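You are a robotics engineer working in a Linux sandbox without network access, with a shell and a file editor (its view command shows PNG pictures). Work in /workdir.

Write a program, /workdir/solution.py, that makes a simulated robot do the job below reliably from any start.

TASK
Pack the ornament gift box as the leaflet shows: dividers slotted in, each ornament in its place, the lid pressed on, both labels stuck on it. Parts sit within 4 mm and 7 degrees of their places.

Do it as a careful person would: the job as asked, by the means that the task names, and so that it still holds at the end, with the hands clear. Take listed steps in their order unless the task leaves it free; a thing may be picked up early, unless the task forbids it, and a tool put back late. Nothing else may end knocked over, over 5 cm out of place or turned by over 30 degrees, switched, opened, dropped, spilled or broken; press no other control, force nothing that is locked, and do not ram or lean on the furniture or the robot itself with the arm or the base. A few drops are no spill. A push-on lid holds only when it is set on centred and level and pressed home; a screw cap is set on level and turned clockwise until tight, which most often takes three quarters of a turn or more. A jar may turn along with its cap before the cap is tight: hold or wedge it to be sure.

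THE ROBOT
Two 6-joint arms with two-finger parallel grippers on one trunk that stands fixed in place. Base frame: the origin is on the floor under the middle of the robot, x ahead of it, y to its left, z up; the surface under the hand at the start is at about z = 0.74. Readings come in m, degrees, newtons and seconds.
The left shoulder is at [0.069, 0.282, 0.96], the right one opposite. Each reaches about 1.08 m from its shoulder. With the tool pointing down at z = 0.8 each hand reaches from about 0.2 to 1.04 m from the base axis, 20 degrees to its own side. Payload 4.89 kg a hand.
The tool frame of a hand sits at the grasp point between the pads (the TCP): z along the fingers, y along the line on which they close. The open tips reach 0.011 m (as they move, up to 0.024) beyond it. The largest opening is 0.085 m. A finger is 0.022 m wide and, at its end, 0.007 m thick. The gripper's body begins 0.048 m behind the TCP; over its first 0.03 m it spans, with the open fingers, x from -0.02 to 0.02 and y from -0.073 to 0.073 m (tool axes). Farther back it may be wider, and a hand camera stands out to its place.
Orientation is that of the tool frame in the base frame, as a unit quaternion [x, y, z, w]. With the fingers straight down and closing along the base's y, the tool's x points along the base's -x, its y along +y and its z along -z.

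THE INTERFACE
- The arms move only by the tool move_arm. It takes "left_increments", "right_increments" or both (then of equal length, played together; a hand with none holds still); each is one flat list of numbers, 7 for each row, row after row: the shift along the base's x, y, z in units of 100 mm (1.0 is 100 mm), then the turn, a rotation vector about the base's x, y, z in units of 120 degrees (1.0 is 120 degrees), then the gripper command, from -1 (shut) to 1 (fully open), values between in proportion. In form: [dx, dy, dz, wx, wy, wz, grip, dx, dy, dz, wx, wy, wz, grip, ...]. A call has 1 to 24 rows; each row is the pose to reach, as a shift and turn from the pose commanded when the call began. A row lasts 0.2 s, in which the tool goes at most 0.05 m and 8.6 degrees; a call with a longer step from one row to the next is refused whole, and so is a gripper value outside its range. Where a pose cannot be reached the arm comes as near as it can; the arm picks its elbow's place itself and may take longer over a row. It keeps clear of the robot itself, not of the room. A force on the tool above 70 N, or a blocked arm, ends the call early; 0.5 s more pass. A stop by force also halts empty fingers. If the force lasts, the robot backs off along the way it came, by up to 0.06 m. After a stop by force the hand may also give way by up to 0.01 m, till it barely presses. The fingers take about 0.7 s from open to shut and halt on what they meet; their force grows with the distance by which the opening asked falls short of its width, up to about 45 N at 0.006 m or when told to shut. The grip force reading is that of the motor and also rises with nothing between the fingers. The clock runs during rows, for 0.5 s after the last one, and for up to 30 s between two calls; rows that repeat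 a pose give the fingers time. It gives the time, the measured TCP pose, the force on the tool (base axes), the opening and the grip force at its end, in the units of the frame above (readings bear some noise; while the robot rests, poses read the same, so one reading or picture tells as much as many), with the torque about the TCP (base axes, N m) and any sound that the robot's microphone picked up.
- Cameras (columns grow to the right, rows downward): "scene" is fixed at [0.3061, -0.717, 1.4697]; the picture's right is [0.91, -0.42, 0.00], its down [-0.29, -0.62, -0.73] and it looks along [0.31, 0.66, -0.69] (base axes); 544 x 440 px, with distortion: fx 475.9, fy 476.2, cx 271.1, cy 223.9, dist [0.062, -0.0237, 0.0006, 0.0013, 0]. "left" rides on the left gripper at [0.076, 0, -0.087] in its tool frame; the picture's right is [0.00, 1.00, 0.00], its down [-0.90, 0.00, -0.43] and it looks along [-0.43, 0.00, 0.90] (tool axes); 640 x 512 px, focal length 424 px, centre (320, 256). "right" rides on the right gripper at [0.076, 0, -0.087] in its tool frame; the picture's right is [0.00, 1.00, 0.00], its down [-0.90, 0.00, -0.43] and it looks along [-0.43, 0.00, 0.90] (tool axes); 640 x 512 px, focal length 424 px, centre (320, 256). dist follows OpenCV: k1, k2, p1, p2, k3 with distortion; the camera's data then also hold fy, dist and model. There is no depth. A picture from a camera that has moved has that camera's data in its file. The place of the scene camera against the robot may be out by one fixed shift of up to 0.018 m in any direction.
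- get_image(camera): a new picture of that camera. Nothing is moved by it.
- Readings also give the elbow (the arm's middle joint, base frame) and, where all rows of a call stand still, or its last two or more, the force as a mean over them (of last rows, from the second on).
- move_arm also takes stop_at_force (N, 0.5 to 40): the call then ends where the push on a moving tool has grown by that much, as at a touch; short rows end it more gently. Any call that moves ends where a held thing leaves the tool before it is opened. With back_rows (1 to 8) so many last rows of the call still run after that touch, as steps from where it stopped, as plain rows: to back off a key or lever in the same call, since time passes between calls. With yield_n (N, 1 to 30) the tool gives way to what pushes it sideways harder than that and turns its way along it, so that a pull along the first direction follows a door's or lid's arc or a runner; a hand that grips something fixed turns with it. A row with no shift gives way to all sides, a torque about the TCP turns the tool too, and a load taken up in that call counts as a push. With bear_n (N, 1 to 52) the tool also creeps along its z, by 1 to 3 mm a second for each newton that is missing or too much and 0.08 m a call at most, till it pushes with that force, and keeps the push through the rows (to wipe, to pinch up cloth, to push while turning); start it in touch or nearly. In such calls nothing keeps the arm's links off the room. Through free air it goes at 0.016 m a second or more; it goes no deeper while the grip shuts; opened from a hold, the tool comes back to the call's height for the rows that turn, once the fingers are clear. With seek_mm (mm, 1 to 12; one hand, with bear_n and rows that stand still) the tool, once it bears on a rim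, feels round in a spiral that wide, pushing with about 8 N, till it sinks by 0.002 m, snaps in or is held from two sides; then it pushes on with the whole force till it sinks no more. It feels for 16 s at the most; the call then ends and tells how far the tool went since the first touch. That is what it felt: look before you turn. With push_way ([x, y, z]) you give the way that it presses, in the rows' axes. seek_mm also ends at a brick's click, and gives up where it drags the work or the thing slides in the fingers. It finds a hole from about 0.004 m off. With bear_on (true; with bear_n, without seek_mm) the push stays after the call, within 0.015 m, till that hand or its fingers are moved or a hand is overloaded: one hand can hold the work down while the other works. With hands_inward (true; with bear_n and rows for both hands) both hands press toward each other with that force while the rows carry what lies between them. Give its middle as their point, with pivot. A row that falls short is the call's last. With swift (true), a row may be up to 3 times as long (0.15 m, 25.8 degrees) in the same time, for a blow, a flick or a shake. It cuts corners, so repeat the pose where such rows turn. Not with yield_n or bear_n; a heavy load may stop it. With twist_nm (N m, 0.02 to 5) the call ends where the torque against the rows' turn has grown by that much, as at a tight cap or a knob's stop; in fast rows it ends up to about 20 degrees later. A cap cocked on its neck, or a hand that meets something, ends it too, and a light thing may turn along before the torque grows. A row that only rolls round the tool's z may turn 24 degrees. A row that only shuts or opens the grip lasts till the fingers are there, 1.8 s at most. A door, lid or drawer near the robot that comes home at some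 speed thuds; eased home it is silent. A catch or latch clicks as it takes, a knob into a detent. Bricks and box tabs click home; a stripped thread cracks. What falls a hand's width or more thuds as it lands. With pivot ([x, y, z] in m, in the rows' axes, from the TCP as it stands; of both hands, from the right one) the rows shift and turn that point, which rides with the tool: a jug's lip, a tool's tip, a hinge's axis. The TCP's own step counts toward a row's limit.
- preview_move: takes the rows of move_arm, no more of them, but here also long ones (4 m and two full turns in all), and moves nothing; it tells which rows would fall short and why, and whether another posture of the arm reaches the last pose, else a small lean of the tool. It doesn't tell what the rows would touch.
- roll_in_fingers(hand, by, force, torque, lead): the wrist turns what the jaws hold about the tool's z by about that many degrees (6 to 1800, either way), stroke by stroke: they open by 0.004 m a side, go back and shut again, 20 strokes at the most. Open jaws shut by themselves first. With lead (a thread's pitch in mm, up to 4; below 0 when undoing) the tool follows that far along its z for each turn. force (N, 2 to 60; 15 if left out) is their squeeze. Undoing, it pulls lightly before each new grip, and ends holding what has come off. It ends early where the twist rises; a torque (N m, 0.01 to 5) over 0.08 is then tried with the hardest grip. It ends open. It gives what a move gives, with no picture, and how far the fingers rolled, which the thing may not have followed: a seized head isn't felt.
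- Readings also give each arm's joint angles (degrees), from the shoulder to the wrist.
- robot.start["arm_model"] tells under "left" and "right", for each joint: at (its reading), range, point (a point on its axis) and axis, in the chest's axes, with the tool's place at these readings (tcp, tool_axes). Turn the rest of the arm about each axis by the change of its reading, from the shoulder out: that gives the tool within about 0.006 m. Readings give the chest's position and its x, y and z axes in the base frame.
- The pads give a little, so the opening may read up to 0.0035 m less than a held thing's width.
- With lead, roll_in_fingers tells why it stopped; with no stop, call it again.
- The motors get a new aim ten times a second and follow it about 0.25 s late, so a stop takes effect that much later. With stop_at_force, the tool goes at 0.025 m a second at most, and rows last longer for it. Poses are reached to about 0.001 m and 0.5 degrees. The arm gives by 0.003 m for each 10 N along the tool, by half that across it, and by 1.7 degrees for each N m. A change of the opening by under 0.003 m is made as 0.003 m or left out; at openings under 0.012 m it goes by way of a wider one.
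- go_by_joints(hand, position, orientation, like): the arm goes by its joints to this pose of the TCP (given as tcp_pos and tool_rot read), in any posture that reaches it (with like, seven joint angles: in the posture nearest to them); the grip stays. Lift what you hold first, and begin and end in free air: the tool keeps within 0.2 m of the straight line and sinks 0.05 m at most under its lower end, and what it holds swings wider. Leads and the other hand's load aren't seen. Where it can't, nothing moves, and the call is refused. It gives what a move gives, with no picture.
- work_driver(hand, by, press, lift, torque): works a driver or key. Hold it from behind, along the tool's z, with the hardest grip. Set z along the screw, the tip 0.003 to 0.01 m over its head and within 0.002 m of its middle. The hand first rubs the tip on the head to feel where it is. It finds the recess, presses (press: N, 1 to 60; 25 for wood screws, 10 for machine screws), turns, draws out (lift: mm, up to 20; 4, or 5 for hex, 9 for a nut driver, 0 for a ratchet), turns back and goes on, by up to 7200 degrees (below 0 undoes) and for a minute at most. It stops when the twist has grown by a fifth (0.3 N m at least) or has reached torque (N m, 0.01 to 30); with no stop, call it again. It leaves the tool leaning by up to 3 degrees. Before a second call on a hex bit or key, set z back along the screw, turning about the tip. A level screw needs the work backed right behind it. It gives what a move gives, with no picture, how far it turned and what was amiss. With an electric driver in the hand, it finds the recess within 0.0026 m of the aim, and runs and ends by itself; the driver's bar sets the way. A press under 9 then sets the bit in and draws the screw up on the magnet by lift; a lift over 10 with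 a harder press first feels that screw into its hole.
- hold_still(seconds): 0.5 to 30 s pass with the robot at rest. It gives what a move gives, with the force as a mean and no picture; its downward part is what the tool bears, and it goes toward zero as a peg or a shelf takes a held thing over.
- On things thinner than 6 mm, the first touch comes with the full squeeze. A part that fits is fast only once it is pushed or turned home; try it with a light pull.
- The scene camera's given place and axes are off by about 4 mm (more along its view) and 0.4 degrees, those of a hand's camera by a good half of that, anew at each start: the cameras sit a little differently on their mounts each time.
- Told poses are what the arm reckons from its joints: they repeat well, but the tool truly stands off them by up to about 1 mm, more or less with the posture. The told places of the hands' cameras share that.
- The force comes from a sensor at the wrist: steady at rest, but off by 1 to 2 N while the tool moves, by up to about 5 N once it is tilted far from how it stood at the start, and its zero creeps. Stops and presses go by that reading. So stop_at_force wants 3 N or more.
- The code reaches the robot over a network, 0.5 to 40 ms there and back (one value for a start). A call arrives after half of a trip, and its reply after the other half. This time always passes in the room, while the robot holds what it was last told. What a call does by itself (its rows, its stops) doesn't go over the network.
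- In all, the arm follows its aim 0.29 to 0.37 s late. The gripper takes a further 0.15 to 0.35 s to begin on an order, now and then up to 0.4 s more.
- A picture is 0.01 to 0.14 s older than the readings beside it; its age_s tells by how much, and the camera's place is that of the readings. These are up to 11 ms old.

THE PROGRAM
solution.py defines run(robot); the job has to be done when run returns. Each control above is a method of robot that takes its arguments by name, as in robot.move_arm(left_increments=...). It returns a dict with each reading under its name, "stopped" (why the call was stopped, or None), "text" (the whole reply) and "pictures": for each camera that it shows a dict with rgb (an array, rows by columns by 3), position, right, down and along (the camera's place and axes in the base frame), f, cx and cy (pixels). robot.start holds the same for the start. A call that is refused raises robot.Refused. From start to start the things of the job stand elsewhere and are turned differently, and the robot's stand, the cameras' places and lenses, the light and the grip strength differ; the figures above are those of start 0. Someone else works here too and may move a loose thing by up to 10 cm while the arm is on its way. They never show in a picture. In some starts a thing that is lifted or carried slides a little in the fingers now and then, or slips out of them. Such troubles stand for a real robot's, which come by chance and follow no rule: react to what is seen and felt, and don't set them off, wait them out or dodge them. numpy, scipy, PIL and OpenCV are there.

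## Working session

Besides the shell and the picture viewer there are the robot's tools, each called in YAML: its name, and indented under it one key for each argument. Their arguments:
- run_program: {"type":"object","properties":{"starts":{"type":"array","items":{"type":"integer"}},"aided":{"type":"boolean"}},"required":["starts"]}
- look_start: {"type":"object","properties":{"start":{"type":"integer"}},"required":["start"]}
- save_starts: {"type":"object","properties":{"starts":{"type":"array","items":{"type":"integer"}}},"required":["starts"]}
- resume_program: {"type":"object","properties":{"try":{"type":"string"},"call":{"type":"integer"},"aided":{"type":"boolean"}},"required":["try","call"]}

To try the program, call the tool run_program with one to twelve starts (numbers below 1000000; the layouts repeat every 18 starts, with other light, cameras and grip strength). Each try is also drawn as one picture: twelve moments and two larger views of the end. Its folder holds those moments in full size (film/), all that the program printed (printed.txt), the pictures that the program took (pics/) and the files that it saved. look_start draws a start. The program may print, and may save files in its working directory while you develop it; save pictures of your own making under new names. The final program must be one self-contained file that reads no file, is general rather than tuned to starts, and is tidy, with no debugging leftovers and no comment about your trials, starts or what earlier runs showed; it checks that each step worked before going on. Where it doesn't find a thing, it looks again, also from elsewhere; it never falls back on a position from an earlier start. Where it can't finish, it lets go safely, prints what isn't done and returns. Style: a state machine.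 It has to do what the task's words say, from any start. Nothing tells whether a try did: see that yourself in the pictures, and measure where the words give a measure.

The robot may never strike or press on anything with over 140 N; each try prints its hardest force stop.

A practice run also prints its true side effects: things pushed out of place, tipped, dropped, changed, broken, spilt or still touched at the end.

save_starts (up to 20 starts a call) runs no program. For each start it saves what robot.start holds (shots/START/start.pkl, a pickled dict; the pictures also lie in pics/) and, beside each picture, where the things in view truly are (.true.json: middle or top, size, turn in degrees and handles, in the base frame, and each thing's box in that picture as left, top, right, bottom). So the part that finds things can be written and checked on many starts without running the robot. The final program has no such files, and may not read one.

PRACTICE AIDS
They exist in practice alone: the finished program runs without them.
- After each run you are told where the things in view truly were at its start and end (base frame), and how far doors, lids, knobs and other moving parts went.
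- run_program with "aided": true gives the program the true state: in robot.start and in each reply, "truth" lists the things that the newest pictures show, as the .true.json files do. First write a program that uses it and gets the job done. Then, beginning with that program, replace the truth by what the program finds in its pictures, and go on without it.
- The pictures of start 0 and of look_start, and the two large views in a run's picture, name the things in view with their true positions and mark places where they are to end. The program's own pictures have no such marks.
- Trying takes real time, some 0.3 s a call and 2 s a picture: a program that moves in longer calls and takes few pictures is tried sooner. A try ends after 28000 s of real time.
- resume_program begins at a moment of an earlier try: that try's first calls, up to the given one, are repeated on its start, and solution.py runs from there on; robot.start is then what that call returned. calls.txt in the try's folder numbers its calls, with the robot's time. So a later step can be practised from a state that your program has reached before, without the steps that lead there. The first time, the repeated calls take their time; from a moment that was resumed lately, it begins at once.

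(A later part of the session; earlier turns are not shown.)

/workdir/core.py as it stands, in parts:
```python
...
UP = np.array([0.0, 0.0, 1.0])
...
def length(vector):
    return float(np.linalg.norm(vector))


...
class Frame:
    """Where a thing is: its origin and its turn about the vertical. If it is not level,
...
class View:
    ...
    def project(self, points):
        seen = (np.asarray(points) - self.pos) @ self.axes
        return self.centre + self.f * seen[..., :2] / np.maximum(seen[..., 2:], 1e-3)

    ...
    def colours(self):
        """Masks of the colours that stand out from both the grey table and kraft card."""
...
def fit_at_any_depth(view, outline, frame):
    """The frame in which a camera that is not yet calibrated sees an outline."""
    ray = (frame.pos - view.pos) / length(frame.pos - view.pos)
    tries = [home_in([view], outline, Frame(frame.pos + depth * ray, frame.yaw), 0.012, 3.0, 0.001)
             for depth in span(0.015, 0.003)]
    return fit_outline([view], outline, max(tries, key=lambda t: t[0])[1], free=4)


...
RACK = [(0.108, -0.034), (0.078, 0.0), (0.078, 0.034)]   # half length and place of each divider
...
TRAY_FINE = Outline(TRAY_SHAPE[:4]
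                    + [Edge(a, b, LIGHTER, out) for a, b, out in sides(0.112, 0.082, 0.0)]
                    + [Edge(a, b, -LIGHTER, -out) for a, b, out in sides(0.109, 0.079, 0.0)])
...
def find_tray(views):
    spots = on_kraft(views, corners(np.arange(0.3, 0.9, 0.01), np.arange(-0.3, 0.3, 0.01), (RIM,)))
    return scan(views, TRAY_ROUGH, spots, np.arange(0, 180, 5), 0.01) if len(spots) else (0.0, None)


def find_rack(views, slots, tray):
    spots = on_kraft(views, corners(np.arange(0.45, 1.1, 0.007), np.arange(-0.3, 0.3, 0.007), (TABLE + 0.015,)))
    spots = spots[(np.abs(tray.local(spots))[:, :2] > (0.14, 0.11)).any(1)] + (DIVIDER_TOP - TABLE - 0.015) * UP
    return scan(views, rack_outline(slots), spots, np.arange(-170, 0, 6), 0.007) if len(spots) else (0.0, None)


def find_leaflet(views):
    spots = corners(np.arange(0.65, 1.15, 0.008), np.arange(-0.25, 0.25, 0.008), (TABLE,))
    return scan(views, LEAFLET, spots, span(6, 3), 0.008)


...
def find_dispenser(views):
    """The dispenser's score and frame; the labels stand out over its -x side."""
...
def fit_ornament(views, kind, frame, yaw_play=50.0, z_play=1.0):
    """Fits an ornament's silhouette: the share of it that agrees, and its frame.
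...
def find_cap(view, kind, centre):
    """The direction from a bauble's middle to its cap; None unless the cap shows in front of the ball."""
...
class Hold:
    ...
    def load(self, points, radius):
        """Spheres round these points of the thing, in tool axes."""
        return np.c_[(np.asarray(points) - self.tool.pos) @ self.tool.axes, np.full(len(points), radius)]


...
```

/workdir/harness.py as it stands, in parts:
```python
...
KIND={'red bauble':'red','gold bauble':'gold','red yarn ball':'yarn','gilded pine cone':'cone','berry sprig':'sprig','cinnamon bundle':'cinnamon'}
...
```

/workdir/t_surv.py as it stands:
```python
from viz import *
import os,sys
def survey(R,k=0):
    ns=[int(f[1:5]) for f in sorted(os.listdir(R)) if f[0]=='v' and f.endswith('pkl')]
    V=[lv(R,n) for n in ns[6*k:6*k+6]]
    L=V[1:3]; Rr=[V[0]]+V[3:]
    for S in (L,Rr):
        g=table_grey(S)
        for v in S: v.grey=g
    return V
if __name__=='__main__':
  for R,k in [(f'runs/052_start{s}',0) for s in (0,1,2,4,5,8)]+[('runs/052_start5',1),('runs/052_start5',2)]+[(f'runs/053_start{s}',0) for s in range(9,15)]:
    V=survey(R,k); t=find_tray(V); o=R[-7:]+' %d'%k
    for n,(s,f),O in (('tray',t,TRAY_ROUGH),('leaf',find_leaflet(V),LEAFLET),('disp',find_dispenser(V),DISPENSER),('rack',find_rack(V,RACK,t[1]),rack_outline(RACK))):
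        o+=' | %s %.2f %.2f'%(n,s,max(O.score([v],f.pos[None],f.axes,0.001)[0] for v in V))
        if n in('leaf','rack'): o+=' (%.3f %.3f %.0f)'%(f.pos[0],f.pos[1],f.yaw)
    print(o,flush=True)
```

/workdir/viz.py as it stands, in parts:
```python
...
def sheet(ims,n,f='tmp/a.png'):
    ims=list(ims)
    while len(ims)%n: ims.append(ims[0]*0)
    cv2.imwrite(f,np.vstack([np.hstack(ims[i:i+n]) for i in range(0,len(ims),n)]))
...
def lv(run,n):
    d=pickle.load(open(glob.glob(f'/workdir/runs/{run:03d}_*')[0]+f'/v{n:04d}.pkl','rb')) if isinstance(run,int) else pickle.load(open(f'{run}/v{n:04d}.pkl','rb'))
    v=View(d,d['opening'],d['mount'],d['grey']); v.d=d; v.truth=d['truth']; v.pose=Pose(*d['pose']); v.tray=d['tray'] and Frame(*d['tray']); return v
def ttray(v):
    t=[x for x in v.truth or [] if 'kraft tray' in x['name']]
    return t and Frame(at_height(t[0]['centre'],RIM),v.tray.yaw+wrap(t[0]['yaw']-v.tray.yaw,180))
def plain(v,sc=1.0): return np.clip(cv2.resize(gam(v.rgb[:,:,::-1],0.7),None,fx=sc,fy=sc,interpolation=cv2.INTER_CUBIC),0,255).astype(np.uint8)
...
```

run_program:
  starts: [0,3,9,17]
  aided: true

```text
start 0: the program ran to its end; ended at 196 s after 87 calls; force stops 0; side effects: none; picture: runs/061_start0/film.png
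truly, at the start (base frame, m): large kraft tray middle [0.674, -0.017, 0.762], turned -93.0 degrees; long divider middle [0.795, -0.017, 0.764], turned -89.0 degrees; short divider middle [0.829, -0.016, 0.764], turned -89.0 degrees; short divider middle [0.863, -0.015, 0.764], turned -89.0 degrees; red bauble middle [0.613, 0.172, 0.764], turned 70.0 degrees; red bauble middle [0.479, 0.311, 0.76], turned 46.0 degrees; gold bauble middle [0.717, 0.26, 0.764], turned -2.0 degrees; gold bauble middle [0.827, 0.187, 0.764], turned -169.0 degrees; red yarn ball middle [0.83, 0.093, 0.756], turned 101.0 degrees; red yarn ball middle [0.407, 0.286, 0.756], turned -175.0 degrees; gilded pine cone middle [0.731, 0.325, 0.759], turned -180.0 degrees; gilded pine cone middle [0.732, 0.205, 0.759], turned 0.0 degrees; berry sprig middle [0.717, 0.413, 0.757], turned 57.0 degrees; cinnamon bundle middle [0.845, 0.329, 0.756], turned -90.0 degrees; berry sprig middle [0.509, 0.053, 0.754], turned 179.0 degrees; cinnamon bundle middle [1.006, 0.342, 0.752], turned -86.0 degrees
truly, at the end (base frame, m): large kraft tray middle [0.628, -0.059, 0.762], turned -93.0 degrees; long divider middle [0.795, -0.017, 0.764], turned -89.0 degrees; short divider middle [0.829, -0.016, 0.764], turned -89.0 degrees; short divider middle [0.863, -0.015, 0.764], turned -89.0 degrees; red bauble middle [0.479, 0.311, 0.76], turned 46.0 degrees; gold bauble middle [0.827, 0.187, 0.764], turned -169.0 degrees; red yarn ball middle [0.83, 0.093, 0.756], turned 101.0 degrees; red yarn ball middle [0.407, 0.286, 0.756], turned -175.0 degrees; gilded pine cone middle [0.732, 0.205, 0.759], turned 0.0 degrees; cinnamon bundle middle [0.845, 0.329, 0.756], turned -90.0 degrees; cinnamon bundle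 middle [1.006, 0.342, 0.752], turned -86.0 degrees; striped price label middle [0.473, -0.164, 0.78], turned 19.0 degrees; plain caution label middle [0.494, -0.224, 0.78], turned 19.0 degrees; clear rosette lid middle [0.672, -0.35, 0.766], turned -94.0 degrees; label dispenser middle [0.507, -0.186, 0.76], turned -71.0 degrees
 the first short divider; the second short divider; the first pine cone; the second pine cone; the first yarn ball; the second yarn ball; the first gold bauble; the second gold bauble; the first red bauble; the second red bauble; the first cinnamon bundle; the second cinnamon bundle; the first berry sprig; the second berry sprig; the lid; the price label; the caution label
calls 87 pics 35 t 195.7

start 3: the program ran to its end; ended at 965 s after 523 calls; force stops 0; side effects: none; picture: runs/061_start3/film.png
truly, at the start (base frame, m): large kraft tray middle [0.437, -0.062, 0.762], turned 95.0 degrees; long divider middle [0.659, -0.07, 0.764], turned -90.0 degrees; short divider middle [0.693, -0.07, 0.764], turned -90.0 degrees; short divider middle [0.727, -0.07, 0.764], turned -90.0 degrees; red bauble middle [0.377, 0.151, 0.76], turned 170.0 degrees; red bauble middle [0.598, 0.032, 0.76], turned -106.0 degrees; gold bauble middle [0.73, 0.046, 0.76], turned -179.0 degrees; gold bauble middle [0.74, 0.16, 0.764], turned 3.0 degrees; red yarn ball middle [0.427, 0.336, 0.756], turned -38.0 degrees; red yarn ball middle [0.718, 0.253, 0.76], turned -147.0 degrees; gilded pine cone middle [0.623, 0.32, 0.759], turned 180.0 degrees; gilded pine cone middle [0.623, 0.2, 0.759], turned 0.0 degrees; berry sprig middle [0.654, 0.407, 0.757], turned -150.0 degrees; cinnamon bundle middle [0.79, 0.402, 0.754], turned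 58.0 degrees; berry sprig middle [0.524, 0.389, 0.758], turned -22.0 degrees; cinnamon bundle middle [0.876, 0.25, 0.752], turned -34.0 degrees
truly, at the end (base frame, m): large kraft tray middle [0.429, -0.064, 0.762], turned 93.0 degrees; long divider middle [0.429, -0.065, 0.762], turned -87.0 degrees; short divider middle [0.426, -0.008, 0.762], turned -177.0 degrees; short divider middle [0.432, -0.122, 0.762], turned -176.0 degrees; red bauble middle [0.495, -0.148, 0.763], turned -55.0 degrees; red bauble middle [0.366, 0.016, 0.763], turned -142.0 degrees; gold bauble middle [0.482, 0.028, 0.763], turned -166.0 degrees; gold bauble middle [0.376, -0.155, 0.763], turned -175.0 degrees; red yarn ball middle [0.445, 0.022, 0.76], turned -72.0 degrees; red yarn ball middle [0.41, -0.15, 0.76], turned 139.0 degrees; gilded pine cone middle [0.46, -0.147, 0.76], turned 2.0 degrees; gilded pine cone middle [0.402, 0.017, 0.76], turned -176.0 degrees; berry sprig middle [0.451, -0.063, 0.758], turned 3.0 degrees; cinnamon bundle middle [0.493, -0.061, 0.756], turned -87.0 degrees; berry sprig middle [0.407, -0.065, 0.758], turned -176.0 degrees; cinnamon bundle middle [0.367, -0.068, 0.756], turned -87.0 degrees
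Not done: the price label (the right arm has no free way)
calls 523 pics 110 t 964.8

start 9: the program ran to its end; ended at 1030 s after 553 calls; force stops 0; side effects: none; picture: runs/061_start9/film.png
truly, at the start (base frame, m): large kraft tray middle [0.579, -0.052, 0.762], turned 3.0 degrees; long divider middle [0.774, -0.123, 0.764], turned -108.0 degrees; short divider middle [0.806, -0.133, 0.764], turned -108.0 degrees; short divider middle [0.839, -0.143, 0.764], turned -108.0 degrees; red bauble middle [0.586, 0.366, 0.764], turned -52.0 degrees; red bauble middle [0.85, 0.432, 0.76], turned -161.0 degrees; gold bauble middle [0.624, 0.152, 0.76], turned 83.0 degrees; gold bauble middle [0.496, 0.169, 0.76], turned -129.0 degrees; red yarn ball middle [0.748, 0.091, 0.756], turned -80.0 degrees; red yarn ball middle [0.589, 0.167, 0.76], turned -90.0 degrees; gilded pine cone middle [0.723, 0.32, 0.759], turned 180.0 degrees; gilded pine cone middle [0.723, 0.2, 0.759], turned 0.0 degrees; berry sprig middle [0.914, 0.316, 0.754], turned -24.0 degrees; cinnamon bundle middle [0.787, 0.323, 0.756], turned -74.0 degrees; berry sprig middle [0.778, 0.198, 0.758], turned 0.0 degrees; cinnamon bundle middle [0.837, 0.197, 0.756], turned -90.0 degrees
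truly, at the end (base frame, m): large kraft tray middle [0.575, -0.053, 0.762], turned 2.0 degrees; long divider middle [0.576, -0.053, 0.762], turned -178.0 degrees; short divider middle [0.633, -0.051, 0.762], turned -88.0 degrees; short divider middle [0.518, -0.054, 0.762], turned -89.0 degrees; red bauble middle [0.66, 0.009, 0.763], turned 116.0 degrees; red bauble middle [0.491, -0.113, 0.763], turned -86.0 degrees; gold bauble middle [0.486, 0.006, 0.763], turned 99.0 degrees; gold bauble middle [0.666, -0.111, 0.763], turned 89.0 degrees; red yarn ball middle [0.49, -0.029, 0.76], turned -51.0 degrees; red yarn ball middle [0.661, -0.075, 0.76], turned -63.0 degrees; gilded pine cone middle [0.493, -0.08, 0.76], turned -87.0 degrees; gilded pine cone middle [0.657, -0.026, 0.76], turned 90.0 degrees; berry sprig middle [0.576, -0.075, 0.758], turned -88.0 degrees; cinnamon bundle middle [0.577, -0.117, 0.756], turned 2.0 degrees; berry sprig middle [0.575, -0.031, 0.758], turned 91.0 degrees; cinnamon bundle middle [0.575, 0.008, 0.756], turned 2.0 degrees
The box is packed.
calls 553 pics 108 t 1029.9

start 17: the program ran to its end; ended at 1161 s after 624 calls; force stops 0; side effects: none; picture: runs/061_start17/film.png
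truly, at the start (base frame, m): large kraft tray middle [0.579, -0.003, 0.762], turned 167.0 degrees; long divider middle [0.848, -0.025, 0.764], turned -90.0 degrees; short divider middle [0.882, -0.025, 0.764], turned -90.0 degrees; short divider middle [0.916, -0.025, 0.764], turned -90.0 degrees; red bauble middle [0.562, 0.328, 0.756], turned -78.0 degrees; red bauble middle [0.778, -0.109, 0.76], turned -148.0 degrees; gold bauble middle [0.714, 0.331, 0.765], turned -166.0 degrees; gold bauble middle [0.792, 0.446, 0.76], turned -161.0 degrees; red yarn ball middle [0.598, 0.259, 0.756], turned 158.0 degrees; red yarn ball middle [0.508, 0.153, 0.756], turned -42.0 degrees; gilded pine cone middle [0.773, 0.32, 0.759], turned 180.0 degrees; gilded pine cone middle [0.773, 0.2, 0.759], turned 0.0 degrees; berry sprig middle [0.755, -0.009, 0.754], turned -20.0 degrees; cinnamon bundle middle [0.882, 0.297, 0.756], turned -177.0 degrees; berry sprig middle [0.869, 0.202, 0.758], turned 34.0 degrees; cinnamon bundle middle [1.011, 0.273, 0.752], turned -76.0 degrees
truly, at the end (base frame, m): large kraft tray middle [0.579, 0.0, 0.762], turned 166.0 degrees; long divider middle [0.578, 0.001, 0.762], turned 166.0 degrees; short divider middle [0.523, 0.014, 0.762], turned -104.0 degrees; short divider middle [0.634, -0.013, 0.762], turned -104.0 degrees; red bauble middle [0.677, 0.037, 0.763], turned 62.0 degrees; red bauble middle [0.48, -0.035, 0.763], turned -95.0 degrees; gold bauble middle [0.509, 0.078, 0.763], turned -81.0 degrees; gold bauble middle [0.648, -0.078, 0.763], turned 69.0 degrees; red yarn ball middle [0.655, -0.043, 0.76], turned 157.0 degrees; red yarn ball middle [0.502, 0.044, 0.76], turned -33.0 degrees; gilded pine cone middle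 [0.665, 0.003, 0.76], turned 75.0 degrees; gilded pine cone middle [0.491, -0.004, 0.76], turned -102.0 degrees; berry sprig middle [0.575, -0.02, 0.758], turned -104.0 degrees; cinnamon bundle middle [0.564, -0.059, 0.756], turned 166.0 degrees; berry sprig middle [0.585, 0.022, 0.758], turned 76.0 degrees; cinnamon bundle middle [0.594, 0.06, 0.756], turned -14.0 degrees
The box is packed.
calls 624 pics 127 t 1160.7
```

```bash
cd /workdir && python3 sm.py 61
```

```text
061_start0 1:FAIL S1 F5 <no arm can take it>x6
061_start3 4:-0,0 | 5:-0,0 | 6:0,-1 | 7:0,-1 | 8:1,-0 | 9:-3,-0 | 10:0,-0 | 11:-1,-1 | 12:0,2 | 13:-0,-0 | 14:1,1 | 15:0,0 | 17:FAIL <the right arm has no free way>x6 | 18:1,-0
061_start9 4:-3,0 C2 | 5:-0,0 | 6:0,-1 | 7:-2,-2 | 8:-0,-0 A1 | 9:-5,-0 t59 | 10:1,-0 | 11:-2,-0 | 12:0,1 | 13:-1,1 F1 | 14:-1,0 | 15:-1,0 | 17:-1,0 | 18:1,-0
061_start17 0:F1 | 4:1,-0 | 5:1,-1 | 6:2,0 | 7:0,0 | 8:2,-0 | 9:0,-1 | 10:3,-1 | 11:-2,-0 A1 | 12:1,0 | 13:-0,1 A1 S1 F2 <the fingers closed to 24.4 mm>x2 | 14:-1,-0 | 15:-0,-0 | 17:2,1 | 18:2,0
```

```bash
cd /workdir && cut -c1-200 runs/061_start0/log.txt | head -14; awk '/^#17 /,/^#18 /' runs/061_start3/log.txt | cut -c1-120 | head -12; awk '/^#13 /,/^#14 /' runs/061_start17/log.txt | cut -c1-130;  head -5 runs/061_start17/log.txt | cut -c1-130; awk '/^#8 /,/^#10 /' runs/061_start9/log.txt | cut -c1-130; python3 t_bd.py runs/061_start{3,9,17}
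```

```text
#0 looking over the table  @0 t=0
   find>check @17 cpu 20
   check>done @52 cpu 20 [ 1.5 -8.6 -2.3  0.2  0.1  0. ] [ -0.2 -16.6 -61.    1.8  -0.1  -0. ] lid None trayerr [ 45.7 -50.8   4.2]
#1 the long divider  @52 t=114
   find>search @54 cpu 1
   search>find @74 cpu 13
   find>pick @76 cpu 0
the long divider: no arm can take it
   recover>find @76 cpu 0
   find>pick @78 cpu 0
the long divider: no arm can take it
   recover>find @78 cpu 0
   find>pick @80 cpu 0
the long divider: no arm can take it
#17 the price label  @439 t=819
   find>pick @441 cpu 0
   pick>place @451 cpu 1 left lean 45 yaw -63 open 33 w 0.5 
the price label: the right arm has no free way
   recover>place @456 cpu 0
the price label: the right arm has no free way
   recover>place @459 cpu 0
the price label: the right arm has no free way
   recover>place @462 cpu 0
the price label: the right arm has no free way
   recover>place @465 cpu 0
the price label: the right arm has no free way
#13 the second cinnamon bundle  @361 t=683
   find>search @361 cpu 0
   search>find @380 cpu 3
   find>pick @382 cpu 0
the second cinnamon bundle: the fingers closed to 24.4 mm
   recover>check @392 cpu 0
   check>find @392 cpu 0 trayerr [ 0.6  0.1 -0.3]
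   find>pick @394 cpu 0
the second cinnamon bundle: the fingers closed to 24.4 mm
   recover>check @403 cpu 0
   check>find @403 cpu 0 trayerr [ 0.6  0.1 -0.3]
   find>pick @405 cpu 0
   pick>set_aside @414 cpu 1 left lean 12 yaw 106 open 42 w 28.1 ASIDE
   set_aside>find @419 cpu 0
   find>pick @421 cpu 0
   pick>place @430 cpu 0 left lean 0 yaw 21 open 42 w 28.1 
   place>check @439 cpu 1 trayerr [ 0.5  0.1 -0.4]
   check>correct @441 cpu 0 err [ -0.1 -12.4  -0.2] trayerr [-0.3 -0.  -0.4] TRUE [ -0.1 -12.1  -1. ] tilt 0
   correct>check @445 cpu 0
   check>done @447 cpu 0 err [-0.1  0.7  0.1] trayerr [-0.2  0.  -0.4] TRUE [-0.1  1.2  0. ] tilt 0
#14 the first berry sprig  @447 t=842
#0 looking over the table  @0 t=0
   find>find @17 cpu 18
   find>check @34 cpu 37
   check>done @55 cpu 18 [-0.5 -1.2 -3.1 -0.1 -0.  -0. ] [ 0.6  0.5 -4.9 -0.1  0.2  0. ] lid Frame(pos=array([ 0.8, -0.3,  0.8]), 
#1 the long divider  @55 t=150
#8 the first gold bauble  @232 t=445
   find>pick @236 cpu 0
   pick>set_aside @244 cpu 0 left lean 22 yaw -1 open 51 w 34.9 ASIDE
   set_aside>find @249 cpu 0
   find>pick @251 cpu 0
   pick>place @260 cpu 0 left lean 50 yaw -30 open 51 w 34.9 
   place>check @267 cpu 0 trayerr [-0.1 -0.1  0. ]
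   check>done @269 cpu 0 err [-1.5  0.4  0. ] trayerr [-0.4 -0.   0. ] TRUE [-0.1 -0.3  0. ] tilt 52
#9 the second gold bauble  @269 t=511
   find>pick @273 cpu 0
   pick>place @281 cpu 0 right lean 8 yaw 5 open 51 w 34.9 
   place>check @288 cpu 0 trayerr [-1.   0.9 -0. ]
   check>done @290 cpu 0 err [-2.2 -0.2  0. ] trayerr [-0.8  0.7 -0.1] TRUE [-4.9 -0.2  0. ] tilt 59
#10 the first red bauble  @290 t=550
1_start3 8 capside +1 tcp [-0.7 -0.2] release [-1.1 -0. ] 49 final [-1.  -0.2] 50 inhand -0.4 z 18.2
1_start3 9 capside +1 tcp [ 0.6 -0.2] release [ 0.7 -0.4] 50 final [ 1.  -0.1] 52 inhand 0.1 z 15.7
1_start3 10 capside +1 tcp [-0.  -0.3] release [-1.6 -0.4] 50 final [-1.5 -0. ] 51 inhand -1.5 z 14.7
1_start3 11 capside +1 tcp [ 0.3 -0.9] release [-0.4 -1.3] 50 final [-0.5 -1.1] 51 inhand -0.7 z 16.7
1_start9 8 capside +1 tcp [-0.7 -0.1] release [-2.1 -0.2] 50 final [-2.  -0.3] 52 inhand -1.4 z 18.2
1_start9 9 capside -1 tcp [1.1 0.5] release [2.6 0.5] 58 final [ 2.8 -0.2] 59 inhand 1.5 z 17.0
1_start9 10 capside +1 tcp [-0.3 -0.5] release [-0.9 -0.6] 50 final [-0.8 -0.2] 51 inhand -0.6 z 18.3
1_start9 11 capside +1 tcp [ 0.4 -0.4] release [ 0.6 -0.4] 50 final [ 0.2 -0.3] 51 inhand 0.2 z 15.8
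_start17 8 capside +1 tcp [ 0.7 -0.3] release [-0. -0.] 47 final [ 0.1 -0.1] 48 inhand -0.7 z 17.4
_start17 9 capside +1 tcp [-1.8  0.3] release [-1.7 -0.7] 50 final [-2.1 -0.6] 51 inhand 0.1 z 16.7
_start17 10 capside +1 tcp [ 1.9 -1. ] release [ 1.2 -2.2] 49 final [ 0.8 -1.3] 50 inhand -0.8 z 16.0
_start17 11 capside -1 tcp [-1.  -1.4] release [ 0.3 -1.1] 49 final [ 0.6 -0.3] 50 inhand 1.2 z 17.9
```

```bash
cd /workdir; cat > t_cap2.py <<'E'
from viz import *
import os,sys
from harness import KIND
rows=[]
for R in sys.argv[1:]:
    for f in sorted(os.listdir(R)):
        if not(f[0]=='v' and f.endswith('pkl')): continue
        d=pickle.load(open(R+'/'+f,'rb'))
        if not d['tag'] or 'bauble' not in d['tag'][0] or d['tag'][1] not in('find','pick'): continue
        v=lv(R,int(f[1:5])); k='red' if 'red' in d['tag'][0] else 'gold'
        xs=[x for x in v.truth if KIND.get(x['name'])==k and length(v.project(np.array(x['centre']))-(320,280))<90]
        if not xs or xs[0]['tilt']>100: continue
        x=xs[0]; c=np.array(x['centre'])-.0025*np.cos(np.radians(x['tilt']))*UP
        fr=fit_ornament([v],k,Frame(c,0.),z_play=.3)[1]; w=find_cap(v,k,fr.pos); s=(v.pos-c)/length(v.pos-c)
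        rows.append((x['tilt'],-1 if w is None else np.degrees(np.arccos(w[2])),-1 if w is None else np.degrees(np.arccos(w@s)),R[-7:]+f))
for r in sorted(rows):
    if r[0]>3: print('%d est %.0f offsight %.0f %s'%r)
a=np.array([r[:3] for r in rows if r[0]<=3]); 
for lo,hi in((-2,-.5),(0,10),(10,20),(20,30),(30,70)):
    m=(a[:,2]>=lo)&(a[:,2]<hi); print(lo,hi,m.sum(),m.any() and np.percentile(a[m,1],[50,90,100]).round(1))
E
python3 t_cap2.py runs/061_start{3,9,17} runs/060_start2 runs/052_start{1,8}
```

```text
28 est 30 offsight 32 start17v0242.pkl
28 est 30 offsight 23 start17v0244.pkl
64 est -1 offsight -1 start17v0320.pkl
64 est 65 offsight 63 start17v0317.pkl
66 est -1 offsight -1 _start2v0323.pkl
66 est -1 offsight -1 _start9v0275.pkl
66 est 57 offsight 61 _start9v0273.pkl
66 est 60 offsight 63 _start2v0321.pkl
-2 -0.5 0 False
0 10 17 [1.  1.  1.4]
10 20 0 False
20 30 17 [1.  1.  2.1]
30 70 0 False
```

```bash
cd /workdir && cat > t_cal3.py <<'E'
from viz import *
import os,sys
for R in sys.argv[1:]:
    V=[lv(R,int(f[1:5])) for f in sorted(os.listdir(R))[:60] if f[0]=='v' and f.endswith('pkl') and int(f[1:5])<60]
    V=[v for v in V if v.d['tag'][1]=='check' and v.d['tag'][0].startswith('looking') and not v.d['mount'].any()][:8]
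    o=[]
    for v in V:
        s,f=fit_at_any_depth(v,TRAY_FINE,v.tray); T=ttray(v); o.append('%.2f/%.0f'%(s,length(T.pos-v.tray.pos)*1000 if T else -1))
    print(R[-7:],*o)
E
python3 t_cal3.py runs/061_start{0,3,9,17} runs/052_start{4,5}; python3 - <<'E'
from t_surv import *
V=survey('runs/061_start17',0); t=find_tray(V)
print(t[0],find_leaflet(V),find_dispenser(V),find_rack(V,RACK,t[1]))
V=survey('runs/061_start17',1); t=find_tray(V)
print(t[0],find_leaflet(V),find_dispenser(V),find_rack(V,RACK,t[1]))
E
```

```text
_start0 0.95/3 0.00/64 0.14/64 0.22/64 0.04/72 0.06/72 0.12/72 0.10/72
_start3 1.00/2 0.99/2 0.98/2 1.00/2 0.99/0 0.95/0 1.00/0 0.99/0
_start9 0.99/2 0.95/2 0.96/2 0.99/2 0.98/0 0.95/0 0.98/0 1.00/0
start17 1.00/4 0.95/4 0.94/4 0.99/4 1.00/0 0.88/0 0.99/0 1.00/0
_start4 1.00/3 0.96/3 0.88/3 1.00/3 1.00/0 1.00/0 1.00/0 1.00/0
_start5
0.3477982460932883 (0.30318143624052585, Frame(pos=array([ 0.943, -0.027,  0.74 ]), yaw=-0.24135615051764378, pitch=0.0, roll=0.0)) (0.03914652242476887, Frame(pos=array([ 0.591, -0.194,  0.78 ]), yaw=np.float64(-178.5431755855791), pitch=0.0, roll=0.0)) (0.1747745254805679, Frame(pos=array([ 0.881, -0.03 ,  0.782]), yaw=-89.73205524634487, pitch=0.0, roll=0.0))
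0.3165521627577387 (0.10660542667126559, Frame(pos=array([ 0.857, -0.039,  0.74 ]), yaw=0.0, pitch=0.0, roll=0.0)) (0.1971218868920546, Frame(pos=array([ 0.572, -0.19 ,  0.78 ]), yaw=np.float64(-10.285751342773438), pitch=0.0, roll=0.0)) (0.138501566293852, Frame(pos=array([ 0.883, -0.03 ,  0.782]), yaw=-91.11802148468966, pitch=0.0, roll=0.0))
```

```bash
cd /workdir && python3 - <<'E'
from t_surv import *
V=survey('runs/061_start17',0); ims=[]
print([x for v in V for x in v.truth if 'dispenser' in x['name']][:1])
for v in V:
    im=plain(v); im[v.colours['lime']&v.clear]=(255,0,255); im[~v.clear]//=2; ims.append(cv2.resize(im,None,fx=.62,fy=.62))
sheet(ims,3)
E
```

```text
[]
```

View /workdir/tmp/a.png

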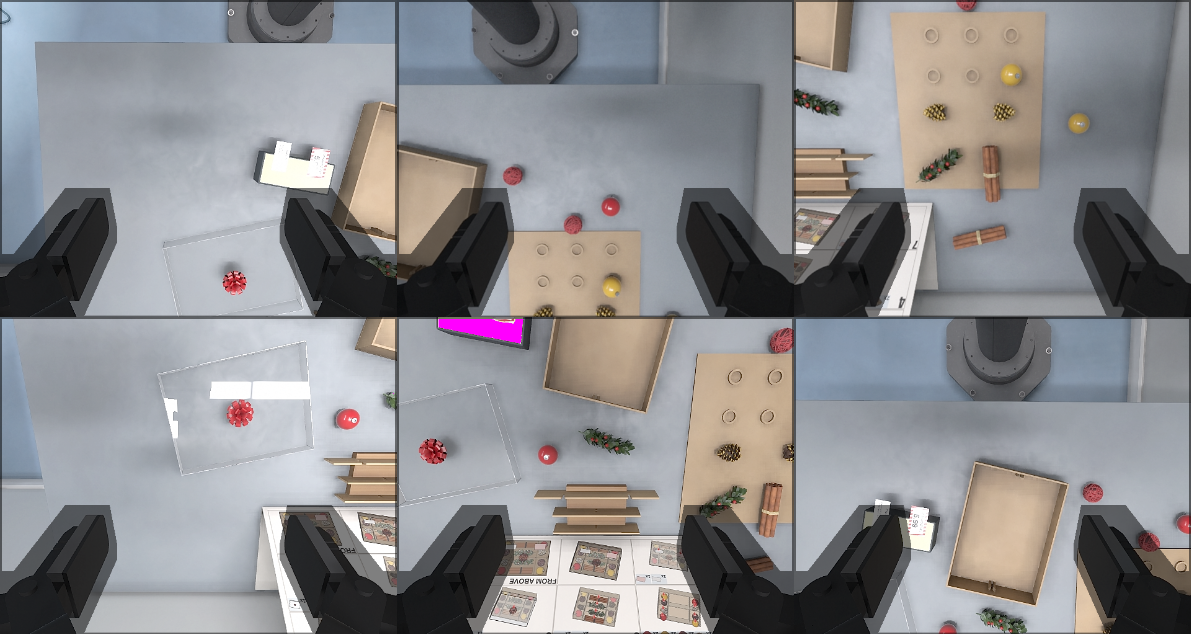

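```bash
cd /workdir && wc -l src/*.py && cat src/50_steps.py
```

```text
    97 src/10_geometry.py
    93 src/20_view.py
   177 src/25_outline.py
   104 src/26_fixtures.py
   202 src/27_ornaments.py
   103 src/28_fallen.py
   267 src/30_arm.py
   255 src/40_bench.py
   183 src/50_steps.py
   240 src/52_divider.py
   344 src/55_ornament.py
   314 src/60_lid.py
    56 src/70_run.py
  2435 total


# ------------------------------------------------------------------ the steps of the job

class State(Enum):
    FIND = "find"           # measure the part from close by
    SEARCH = "search"       # look over the whole table again
    PICK = "pick"
    SET_ASIDE = "set_aside"  # put it down where it can be taken in a better way
    HAND_OVER = "hand_over"
    PLACE = "place"
    CHECK = "check"
    CORRECT = "correct"
    RECOVER = "recover"
    DONE = "done"


@dataclass
class Move:
    """How a part is to be taken and held; with `aside`, it goes there instead of to its place."""
    arm: Arm
    pick: Pose
    opening: float
    hold: Hold
    aside: Frame = None
    turn: float = 0.0       # of a part that fits both ways round


class Step:
    """One step of the leaflet. Each state is a method that returns the next state."""
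    vital = True            # the later steps make no sense without it

    def __init__(self, bench, name):
        self.bench, self.name = bench, name
        self.move = None
        self.flaw = None    # what is amiss with it although it is over

    def search(self):
        self.bench.survey()
        for view in self.bench.views:
            self.bench.note(view)
        return State.FIND

    def recover(self):
        arm = self.bench.arm
        if arm.pose.pos[2] < CRUISE - 0.03:
            arm.follow(arm.pose.backed(0.05), step=0.015)
        if arm.load is not None and arm.holds:
            return State.PLACE
        arm.load = None
        return State.CHECK

    def judge(self, distance, angle):
        """Notes it if the part is too far from its place, in millimetres or degrees."""
        if distance > 4 or abs(angle) > 7:
            self.flaw = f"it seems to be {distance:.0f} mm and {abs(angle):.0f} degrees off its place"

    def let_go(self):
        """Puts down whatever is still held, on a bare part of the table."""
        bench, arm = self.bench, self.bench.arm
        if arm.load is None or not arm.holds:
            return
        hold = Hold.of(Frame(arm.pose.pos, 0.0), arm.pose)
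        blocks = np.vstack([bench.room(arm), bench.clutter()[1:]])
        for spot, yaw in itertools.product(bench.free_spots(), sorted(span(180, 30), key=abs)):
            low = hold.pose(arm, Frame(spot + 0.026 * UP, yaw))
            if bench.is_free(arm, [low], arm.opening + 0.01, blocks) and self.can_go(arm, low.at_height(CRUISE)):
                bench.travel(arm, low.at_height(CRUISE))
                arm.touch(low, 4)
                arm.grip(arm.opening + 0.01)
                arm.go(arm.pose.backed(0.05), step=0.012)
                return
        raise Trouble("there is no room to put it down")

    def grasp_gap(self, arm, pick, opening, width, blocks):
        """How freely a hand can come down to a pick and close there."""
        return min(clearance(blocks, arm.spheres(pose, fingers)) for pose, fingers in (
            (pick, opening), (pick, width), (pick.backed(0.02), opening), (pick.backed(0.05), OPEN)))

    def can_go(self, arm, *goals):
        """Whether an arm can go to these poses one after the other."""
        path = [arm.pose]
        for goal in goals:
            way = self.bench.route(arm, goal, self.bench.room(arm), path[-1])
            if way is None:
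                return False
            path += way
        return True

    def hover(self):
        """Takes the open hand to just over the pick, and a picture from there."""
        self.bench.travel(self.move.arm, self.move.pick.backed(0.05), opening=OPEN, rest=2)
        return self.move.arm.look()

    def come_down(self):
        """Goes on from `hover` to the pick."""
        arm, pick = self.move.arm, self.move.pick
        arm.grip(self.move.opening)
        arm.go(pick.backed(0.035), rest=0)
        if arm.touch(pick, 6) and length(arm.pose.pos - pick.pos) > 0.0045:
            raise Trouble("the fingers met something on the way down")

    def take(self, squeeze, widths, points, radius):
        """Grips the part, which has spheres of that radius round its points."""
        arm = self.move.arm
        arm.squeeze(squeeze, self.move.pick)
        if not (arm.holds and widths[0] < arm.opening < widths[1]):
            found = arm.opening
            arm.grip(self.move.opening)
            raise Trouble(f"the fingers closed to {found / MM:.1f} mm")
        arm.load = self.move.hold.load(points, radius)

    def lift(self):
        self.move.arm.go(self.move.pick.backed(0.06), step=0.012, rest=0)

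    def show_tray(self, pose, **options):
        """Carries the part to a pose over the tray and measures the tray from there."""
        arm = self.move.arm
        self.bench.travel(arm, pose, rest=2, **options)
        if not arm.holds:
            raise Trouble("it has slipped out of the fingers")
        view = arm.look()
        if not self.bench.track_tray(view):
            arm.go(pose.shifted(-0.05 * heading(pose.yaw)), rest=2)
            behind = arm.look()
            arm.go(pose)
            if not self.bench.track_tray(view, behind):
                self.bench.refind_tray(arm)
                raise Trouble("the tray was not where it had been")
        return view

    def feel_top(self, arm, point, yaw, force):
        """Presses on a point with shut fingers: how much higher than expected it was found."""
        pose = arm.unwound(tips_at(point, yaw))
        self.bench.travel(arm, pose.raised(0.025), opening=0.0, rest=3)
        met = arm.touch(pose.raised(-0.009), force)
        height = arm.actual.pos[2] - pose.pos[2] if met else -np.inf
        arm.go(pose.raised(0.025), rest=0)
        return height


class Survey(Step):
    """Finds what stands on the table, and each hand camera's error on its mount."""

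    def __init__(self, bench):
        super().__init__(bench, "looking over the table")
        self.views = []

    def find(self):
        bench = self.bench
        bench.survey()
        self.views += bench.views
        tray_score, tray = find_tray(self.views)
        leaflet_score, leaflet = find_leaflet(self.views)
        dispenser_score, dispenser = find_dispenser(self.views)
        rack_score, rack = find_rack(self.views, RACK, tray) if tray else (0.0, None)
        if tray_score < 0.25 or min(leaflet_score, dispenser_score, rack_score) < 0.11:
            return State.FIND
        bench.tray, bench.leaflet, bench.dispenser, bench.rack = tray, leaflet, dispenser, rack
        bench.left_wall = find_left_wall(self.views)
        for view in bench.views:
            bench.note(view)
        return State.CHECK

    def check(self):
        bench = self.bench
        for arm in bench.arms.values():
            views = []
            for side, height in ((-80, 0.19), (-80, 0.06), (80, 0.06), (80, 0.19)):
                yaw = arm.outward(bench.tray.pos) + side
                bench.travel(arm, Pose(bench.tray.pos + height * UP - 0.03 * heading(yaw), yaw), opening=OPEN, rest=2)
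                views.append(arm.look())
            frames = [fit_at_any_depth(view, TRAY_FINE, bench.tray)[1] for view in views]
            mount, frame, error = calibrate(views, TRAY_FINE, frames)
            if error > 0.5:
                bench.refind_tray(arm)
                return State.CHECK
            arm.mount, bench.tray = mount, frame
        Lid(bench).measure()
        return State.DONE

    def recover(self):
        return State.FIND
```

```bash
cd /workdir && cat src/26_fixtures.py
```

```text
# ------------------------------------------------------------------ seeing the larger things

DIVIDER_TOP = TABLE + 0.042                 # as it stands in the rack
DIVIDER_HEIGHT = 0.036
LID_TOP = TABLE + 0.030                     # as it lies on the table
DISPENSER_TOP = TABLE + 0.040
LEAFLET_RISE = np.array([0.164, 0.0, 0.266])
RACK = [(0.108, -0.034), (0.078, 0.0), (0.078, 0.034)]   # half length and place of each divider


def divider_edges(half, y=0.0):
    edges = [Edge(a, b, REDDER) for a, b, _ in sides(half, 0.0015, 0.0, (0.0, y))]
    for side in (1, -1):
        face = [(side * x, y - side * 0.0015, z) for x, z in (
            (-half, 0), (-half, -DIVIDER_HEIGHT), (-0.06, -DIVIDER_HEIGHT),
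            (0.06, -DIVIDER_HEIGHT), (half, -DIVIDER_HEIGHT), (half, 0))]
        edges += [Edge(face[k], face[k + 1], WARMER, (0, -side, 0)) for k in (0, 1, 3, 4)]
    return edges


def rack_outline(slots):
    """The rack with these dividers in it, as it stands out from the table."""
    edges = [Edge(a, b, WARMER) for a, b, _ in sides(0.053, 0.044, -0.032)]
    for half, y in slots:
        edges += divider_edges(half, y)[4:]
        for first, last in ((-half, -0.06), (0.06, half)):
            edges += [Edge((first, y - 0.0015, 0), (last, y - 0.0015, 0), WARMER, (0, 1, 0)),
                      Edge((last, y + 0.0015, 0), (first, y + 0.0015, 0), WARMER, (0, -1, 0))]
    return Outline(edges, 0.011)


TRAY_SHAPE = ([Edge(a, b, WARMER, -out) for a, b, out in sides(0.112, 0.082, 0.0)]
              + [Edge(a, b, WARMER, out) for a, b, out in sides(0.112, 0.082, TABLE - RIM)])
TRAY_ROUGH = Outline(TRAY_SHAPE, 0.016)
TRAY_FINE = Outline(TRAY_SHAPE[:4]
                    + [Edge(a, b, LIGHTER, out) for a, b, out in sides(0.112, 0.082, 0.0)]
                    + [Edge(a, b, -LIGHTER, -out) for a, b, out in sides(0.109, 0.079, 0.0)])
LID = Lines([Edge(a, b, LIGHTER) for a, b, _ in sides(0.1133, 0.0833, 0.0)])
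DISPENSER = Outline([Edge(a, b, np.array([0.0, 1.0, -1.0])) for a, b, _ in sides(0.0255, 0.0595, 0.0)], 0.004)
LEAFLET = Outline([Edge((0, 0.21, 0), (0, -0.21, 0), LIGHTER),
                   Edge((0, -0.21, 0), LEAFLET_RISE * 0.7 + (0, -0.21, 0), LIGHTER),
                   Edge(LEAFLET_RISE * 0.7 + (0, 0.21, 0), (0, 0.21, 0), LIGHTER)], 0.015)
TABLE_END = Outline([Edge((0.42, 0, 0), (0.95, 0, 0), WARMER)], 0.01)


def scan(views, outline, spots, yaws, step):
    """Searches coarsely for an outline, and then finely: its score and frame."""
    _, frame = search_outline(views, outline, spots, yaws, step)
    return home_in(views, outline, frame, 1.5 * step, yaws[1] - yaws[0] if len(yaws) > 1 else 0.0, 0.001)


def on_kraft(views, spots):
    """Those of the spots at which some view shows kraft card."""
    masks = [cv2.blur(view.colours["kraft"].astype(np.float32), (15, 15)) > 0.3 for view in views]
    return spots[np.any([v.lookup(m & v.clear, v.project(spots)) for v, m in zip(views, masks)], 0)]


def find_tray(views):
    spots = on_kraft(views, corners(np.arange(0.3, 0.9, 0.01), np.arange(-0.3, 0.3, 0.01), (RIM,)))
    return scan(views, TRAY_ROUGH, spots, np.arange(0, 180, 5), 0.01) if len(spots) else (0.0, None)


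def find_rack(views, slots, tray):
    spots = on_kraft(views, corners(np.arange(0.45, 1.1, 0.007), np.arange(-0.3, 0.3, 0.007), (TABLE + 0.015,)))
    spots = spots[(np.abs(tray.local(spots))[:, :2] > (0.14, 0.11)).any(1)] + (DIVIDER_TOP - TABLE - 0.015) * UP
    return scan(views, rack_outline(slots), spots, np.arange(-170, 0, 6), 0.007) if len(spots) else (0.0, None)


def find_leaflet(views):
    spots = corners(np.arange(0.65, 1.15, 0.008), np.arange(-0.25, 0.25, 0.008), (TABLE,))
    return scan(views, LEAFLET, spots, span(6, 3), 0.008)


def find_left_wall(views):
    """The y of the wall at the table's left end, from the table's free right end."""
    spots = corners((0.0,), np.arange(-0.75, -0.45, 0.003), (TABLE,))
    return search_outline(views, TABLE_END, spots, [0.0], 0.003)[1].pos[1] + 1.255


def find_dispenser(views):
    """The dispenser's score and frame; the labels stand out over its -x side."""
    patches = []
    for view in views:
        mask = cv2.morphologyEx((view.colours["lime"] & view.clear).astype(np.uint8), cv2.MORPH_OPEN, disc(5))
        _, labels, stats, _ = cv2.connectedComponentsWithStats(mask)
        for k in np.flatnonzero(stats[1:, cv2.CC_STAT_AREA] > 300) + 1:
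            patches.append(view.on_level(np.argwhere(labels == k)[:, ::-1], DISPENSER_TOP))
    best = (0.0, None)
    for points in patches:
        (x, y), (width, depth), yaw = cv2.minAreaRect((points[:, :2] / MM).astype(np.float32))
        frame = Frame(np.array([x * MM, y * MM, DISPENSER_TOP]), yaw + 90 * (width > depth))
        score, frame = home_in(views, DISPENSER, frame, 0.01, 6.0)
        if score > best[0]:
            best = (score, Frame(frame.pos, wrap(frame.yaw + 180 * (frame.local(points.mean(0))[0] < 0))))
    return best


def fit_lid(view, bow, z):
    """The lid under a bow, its top at that height: the share of its outline that agrees, and its frame."""
    spots = at_height(bow, z) + corners(span(0.004, 0.001), span(0.004, 0.001), (0.0,))
    _, frame = search_outline([view], LID, spots, span(90, 0.5), 0.001)
    return fit_outline([view], LID, home_in([view], LID, frame, 0.002, 1.0)[1])
```

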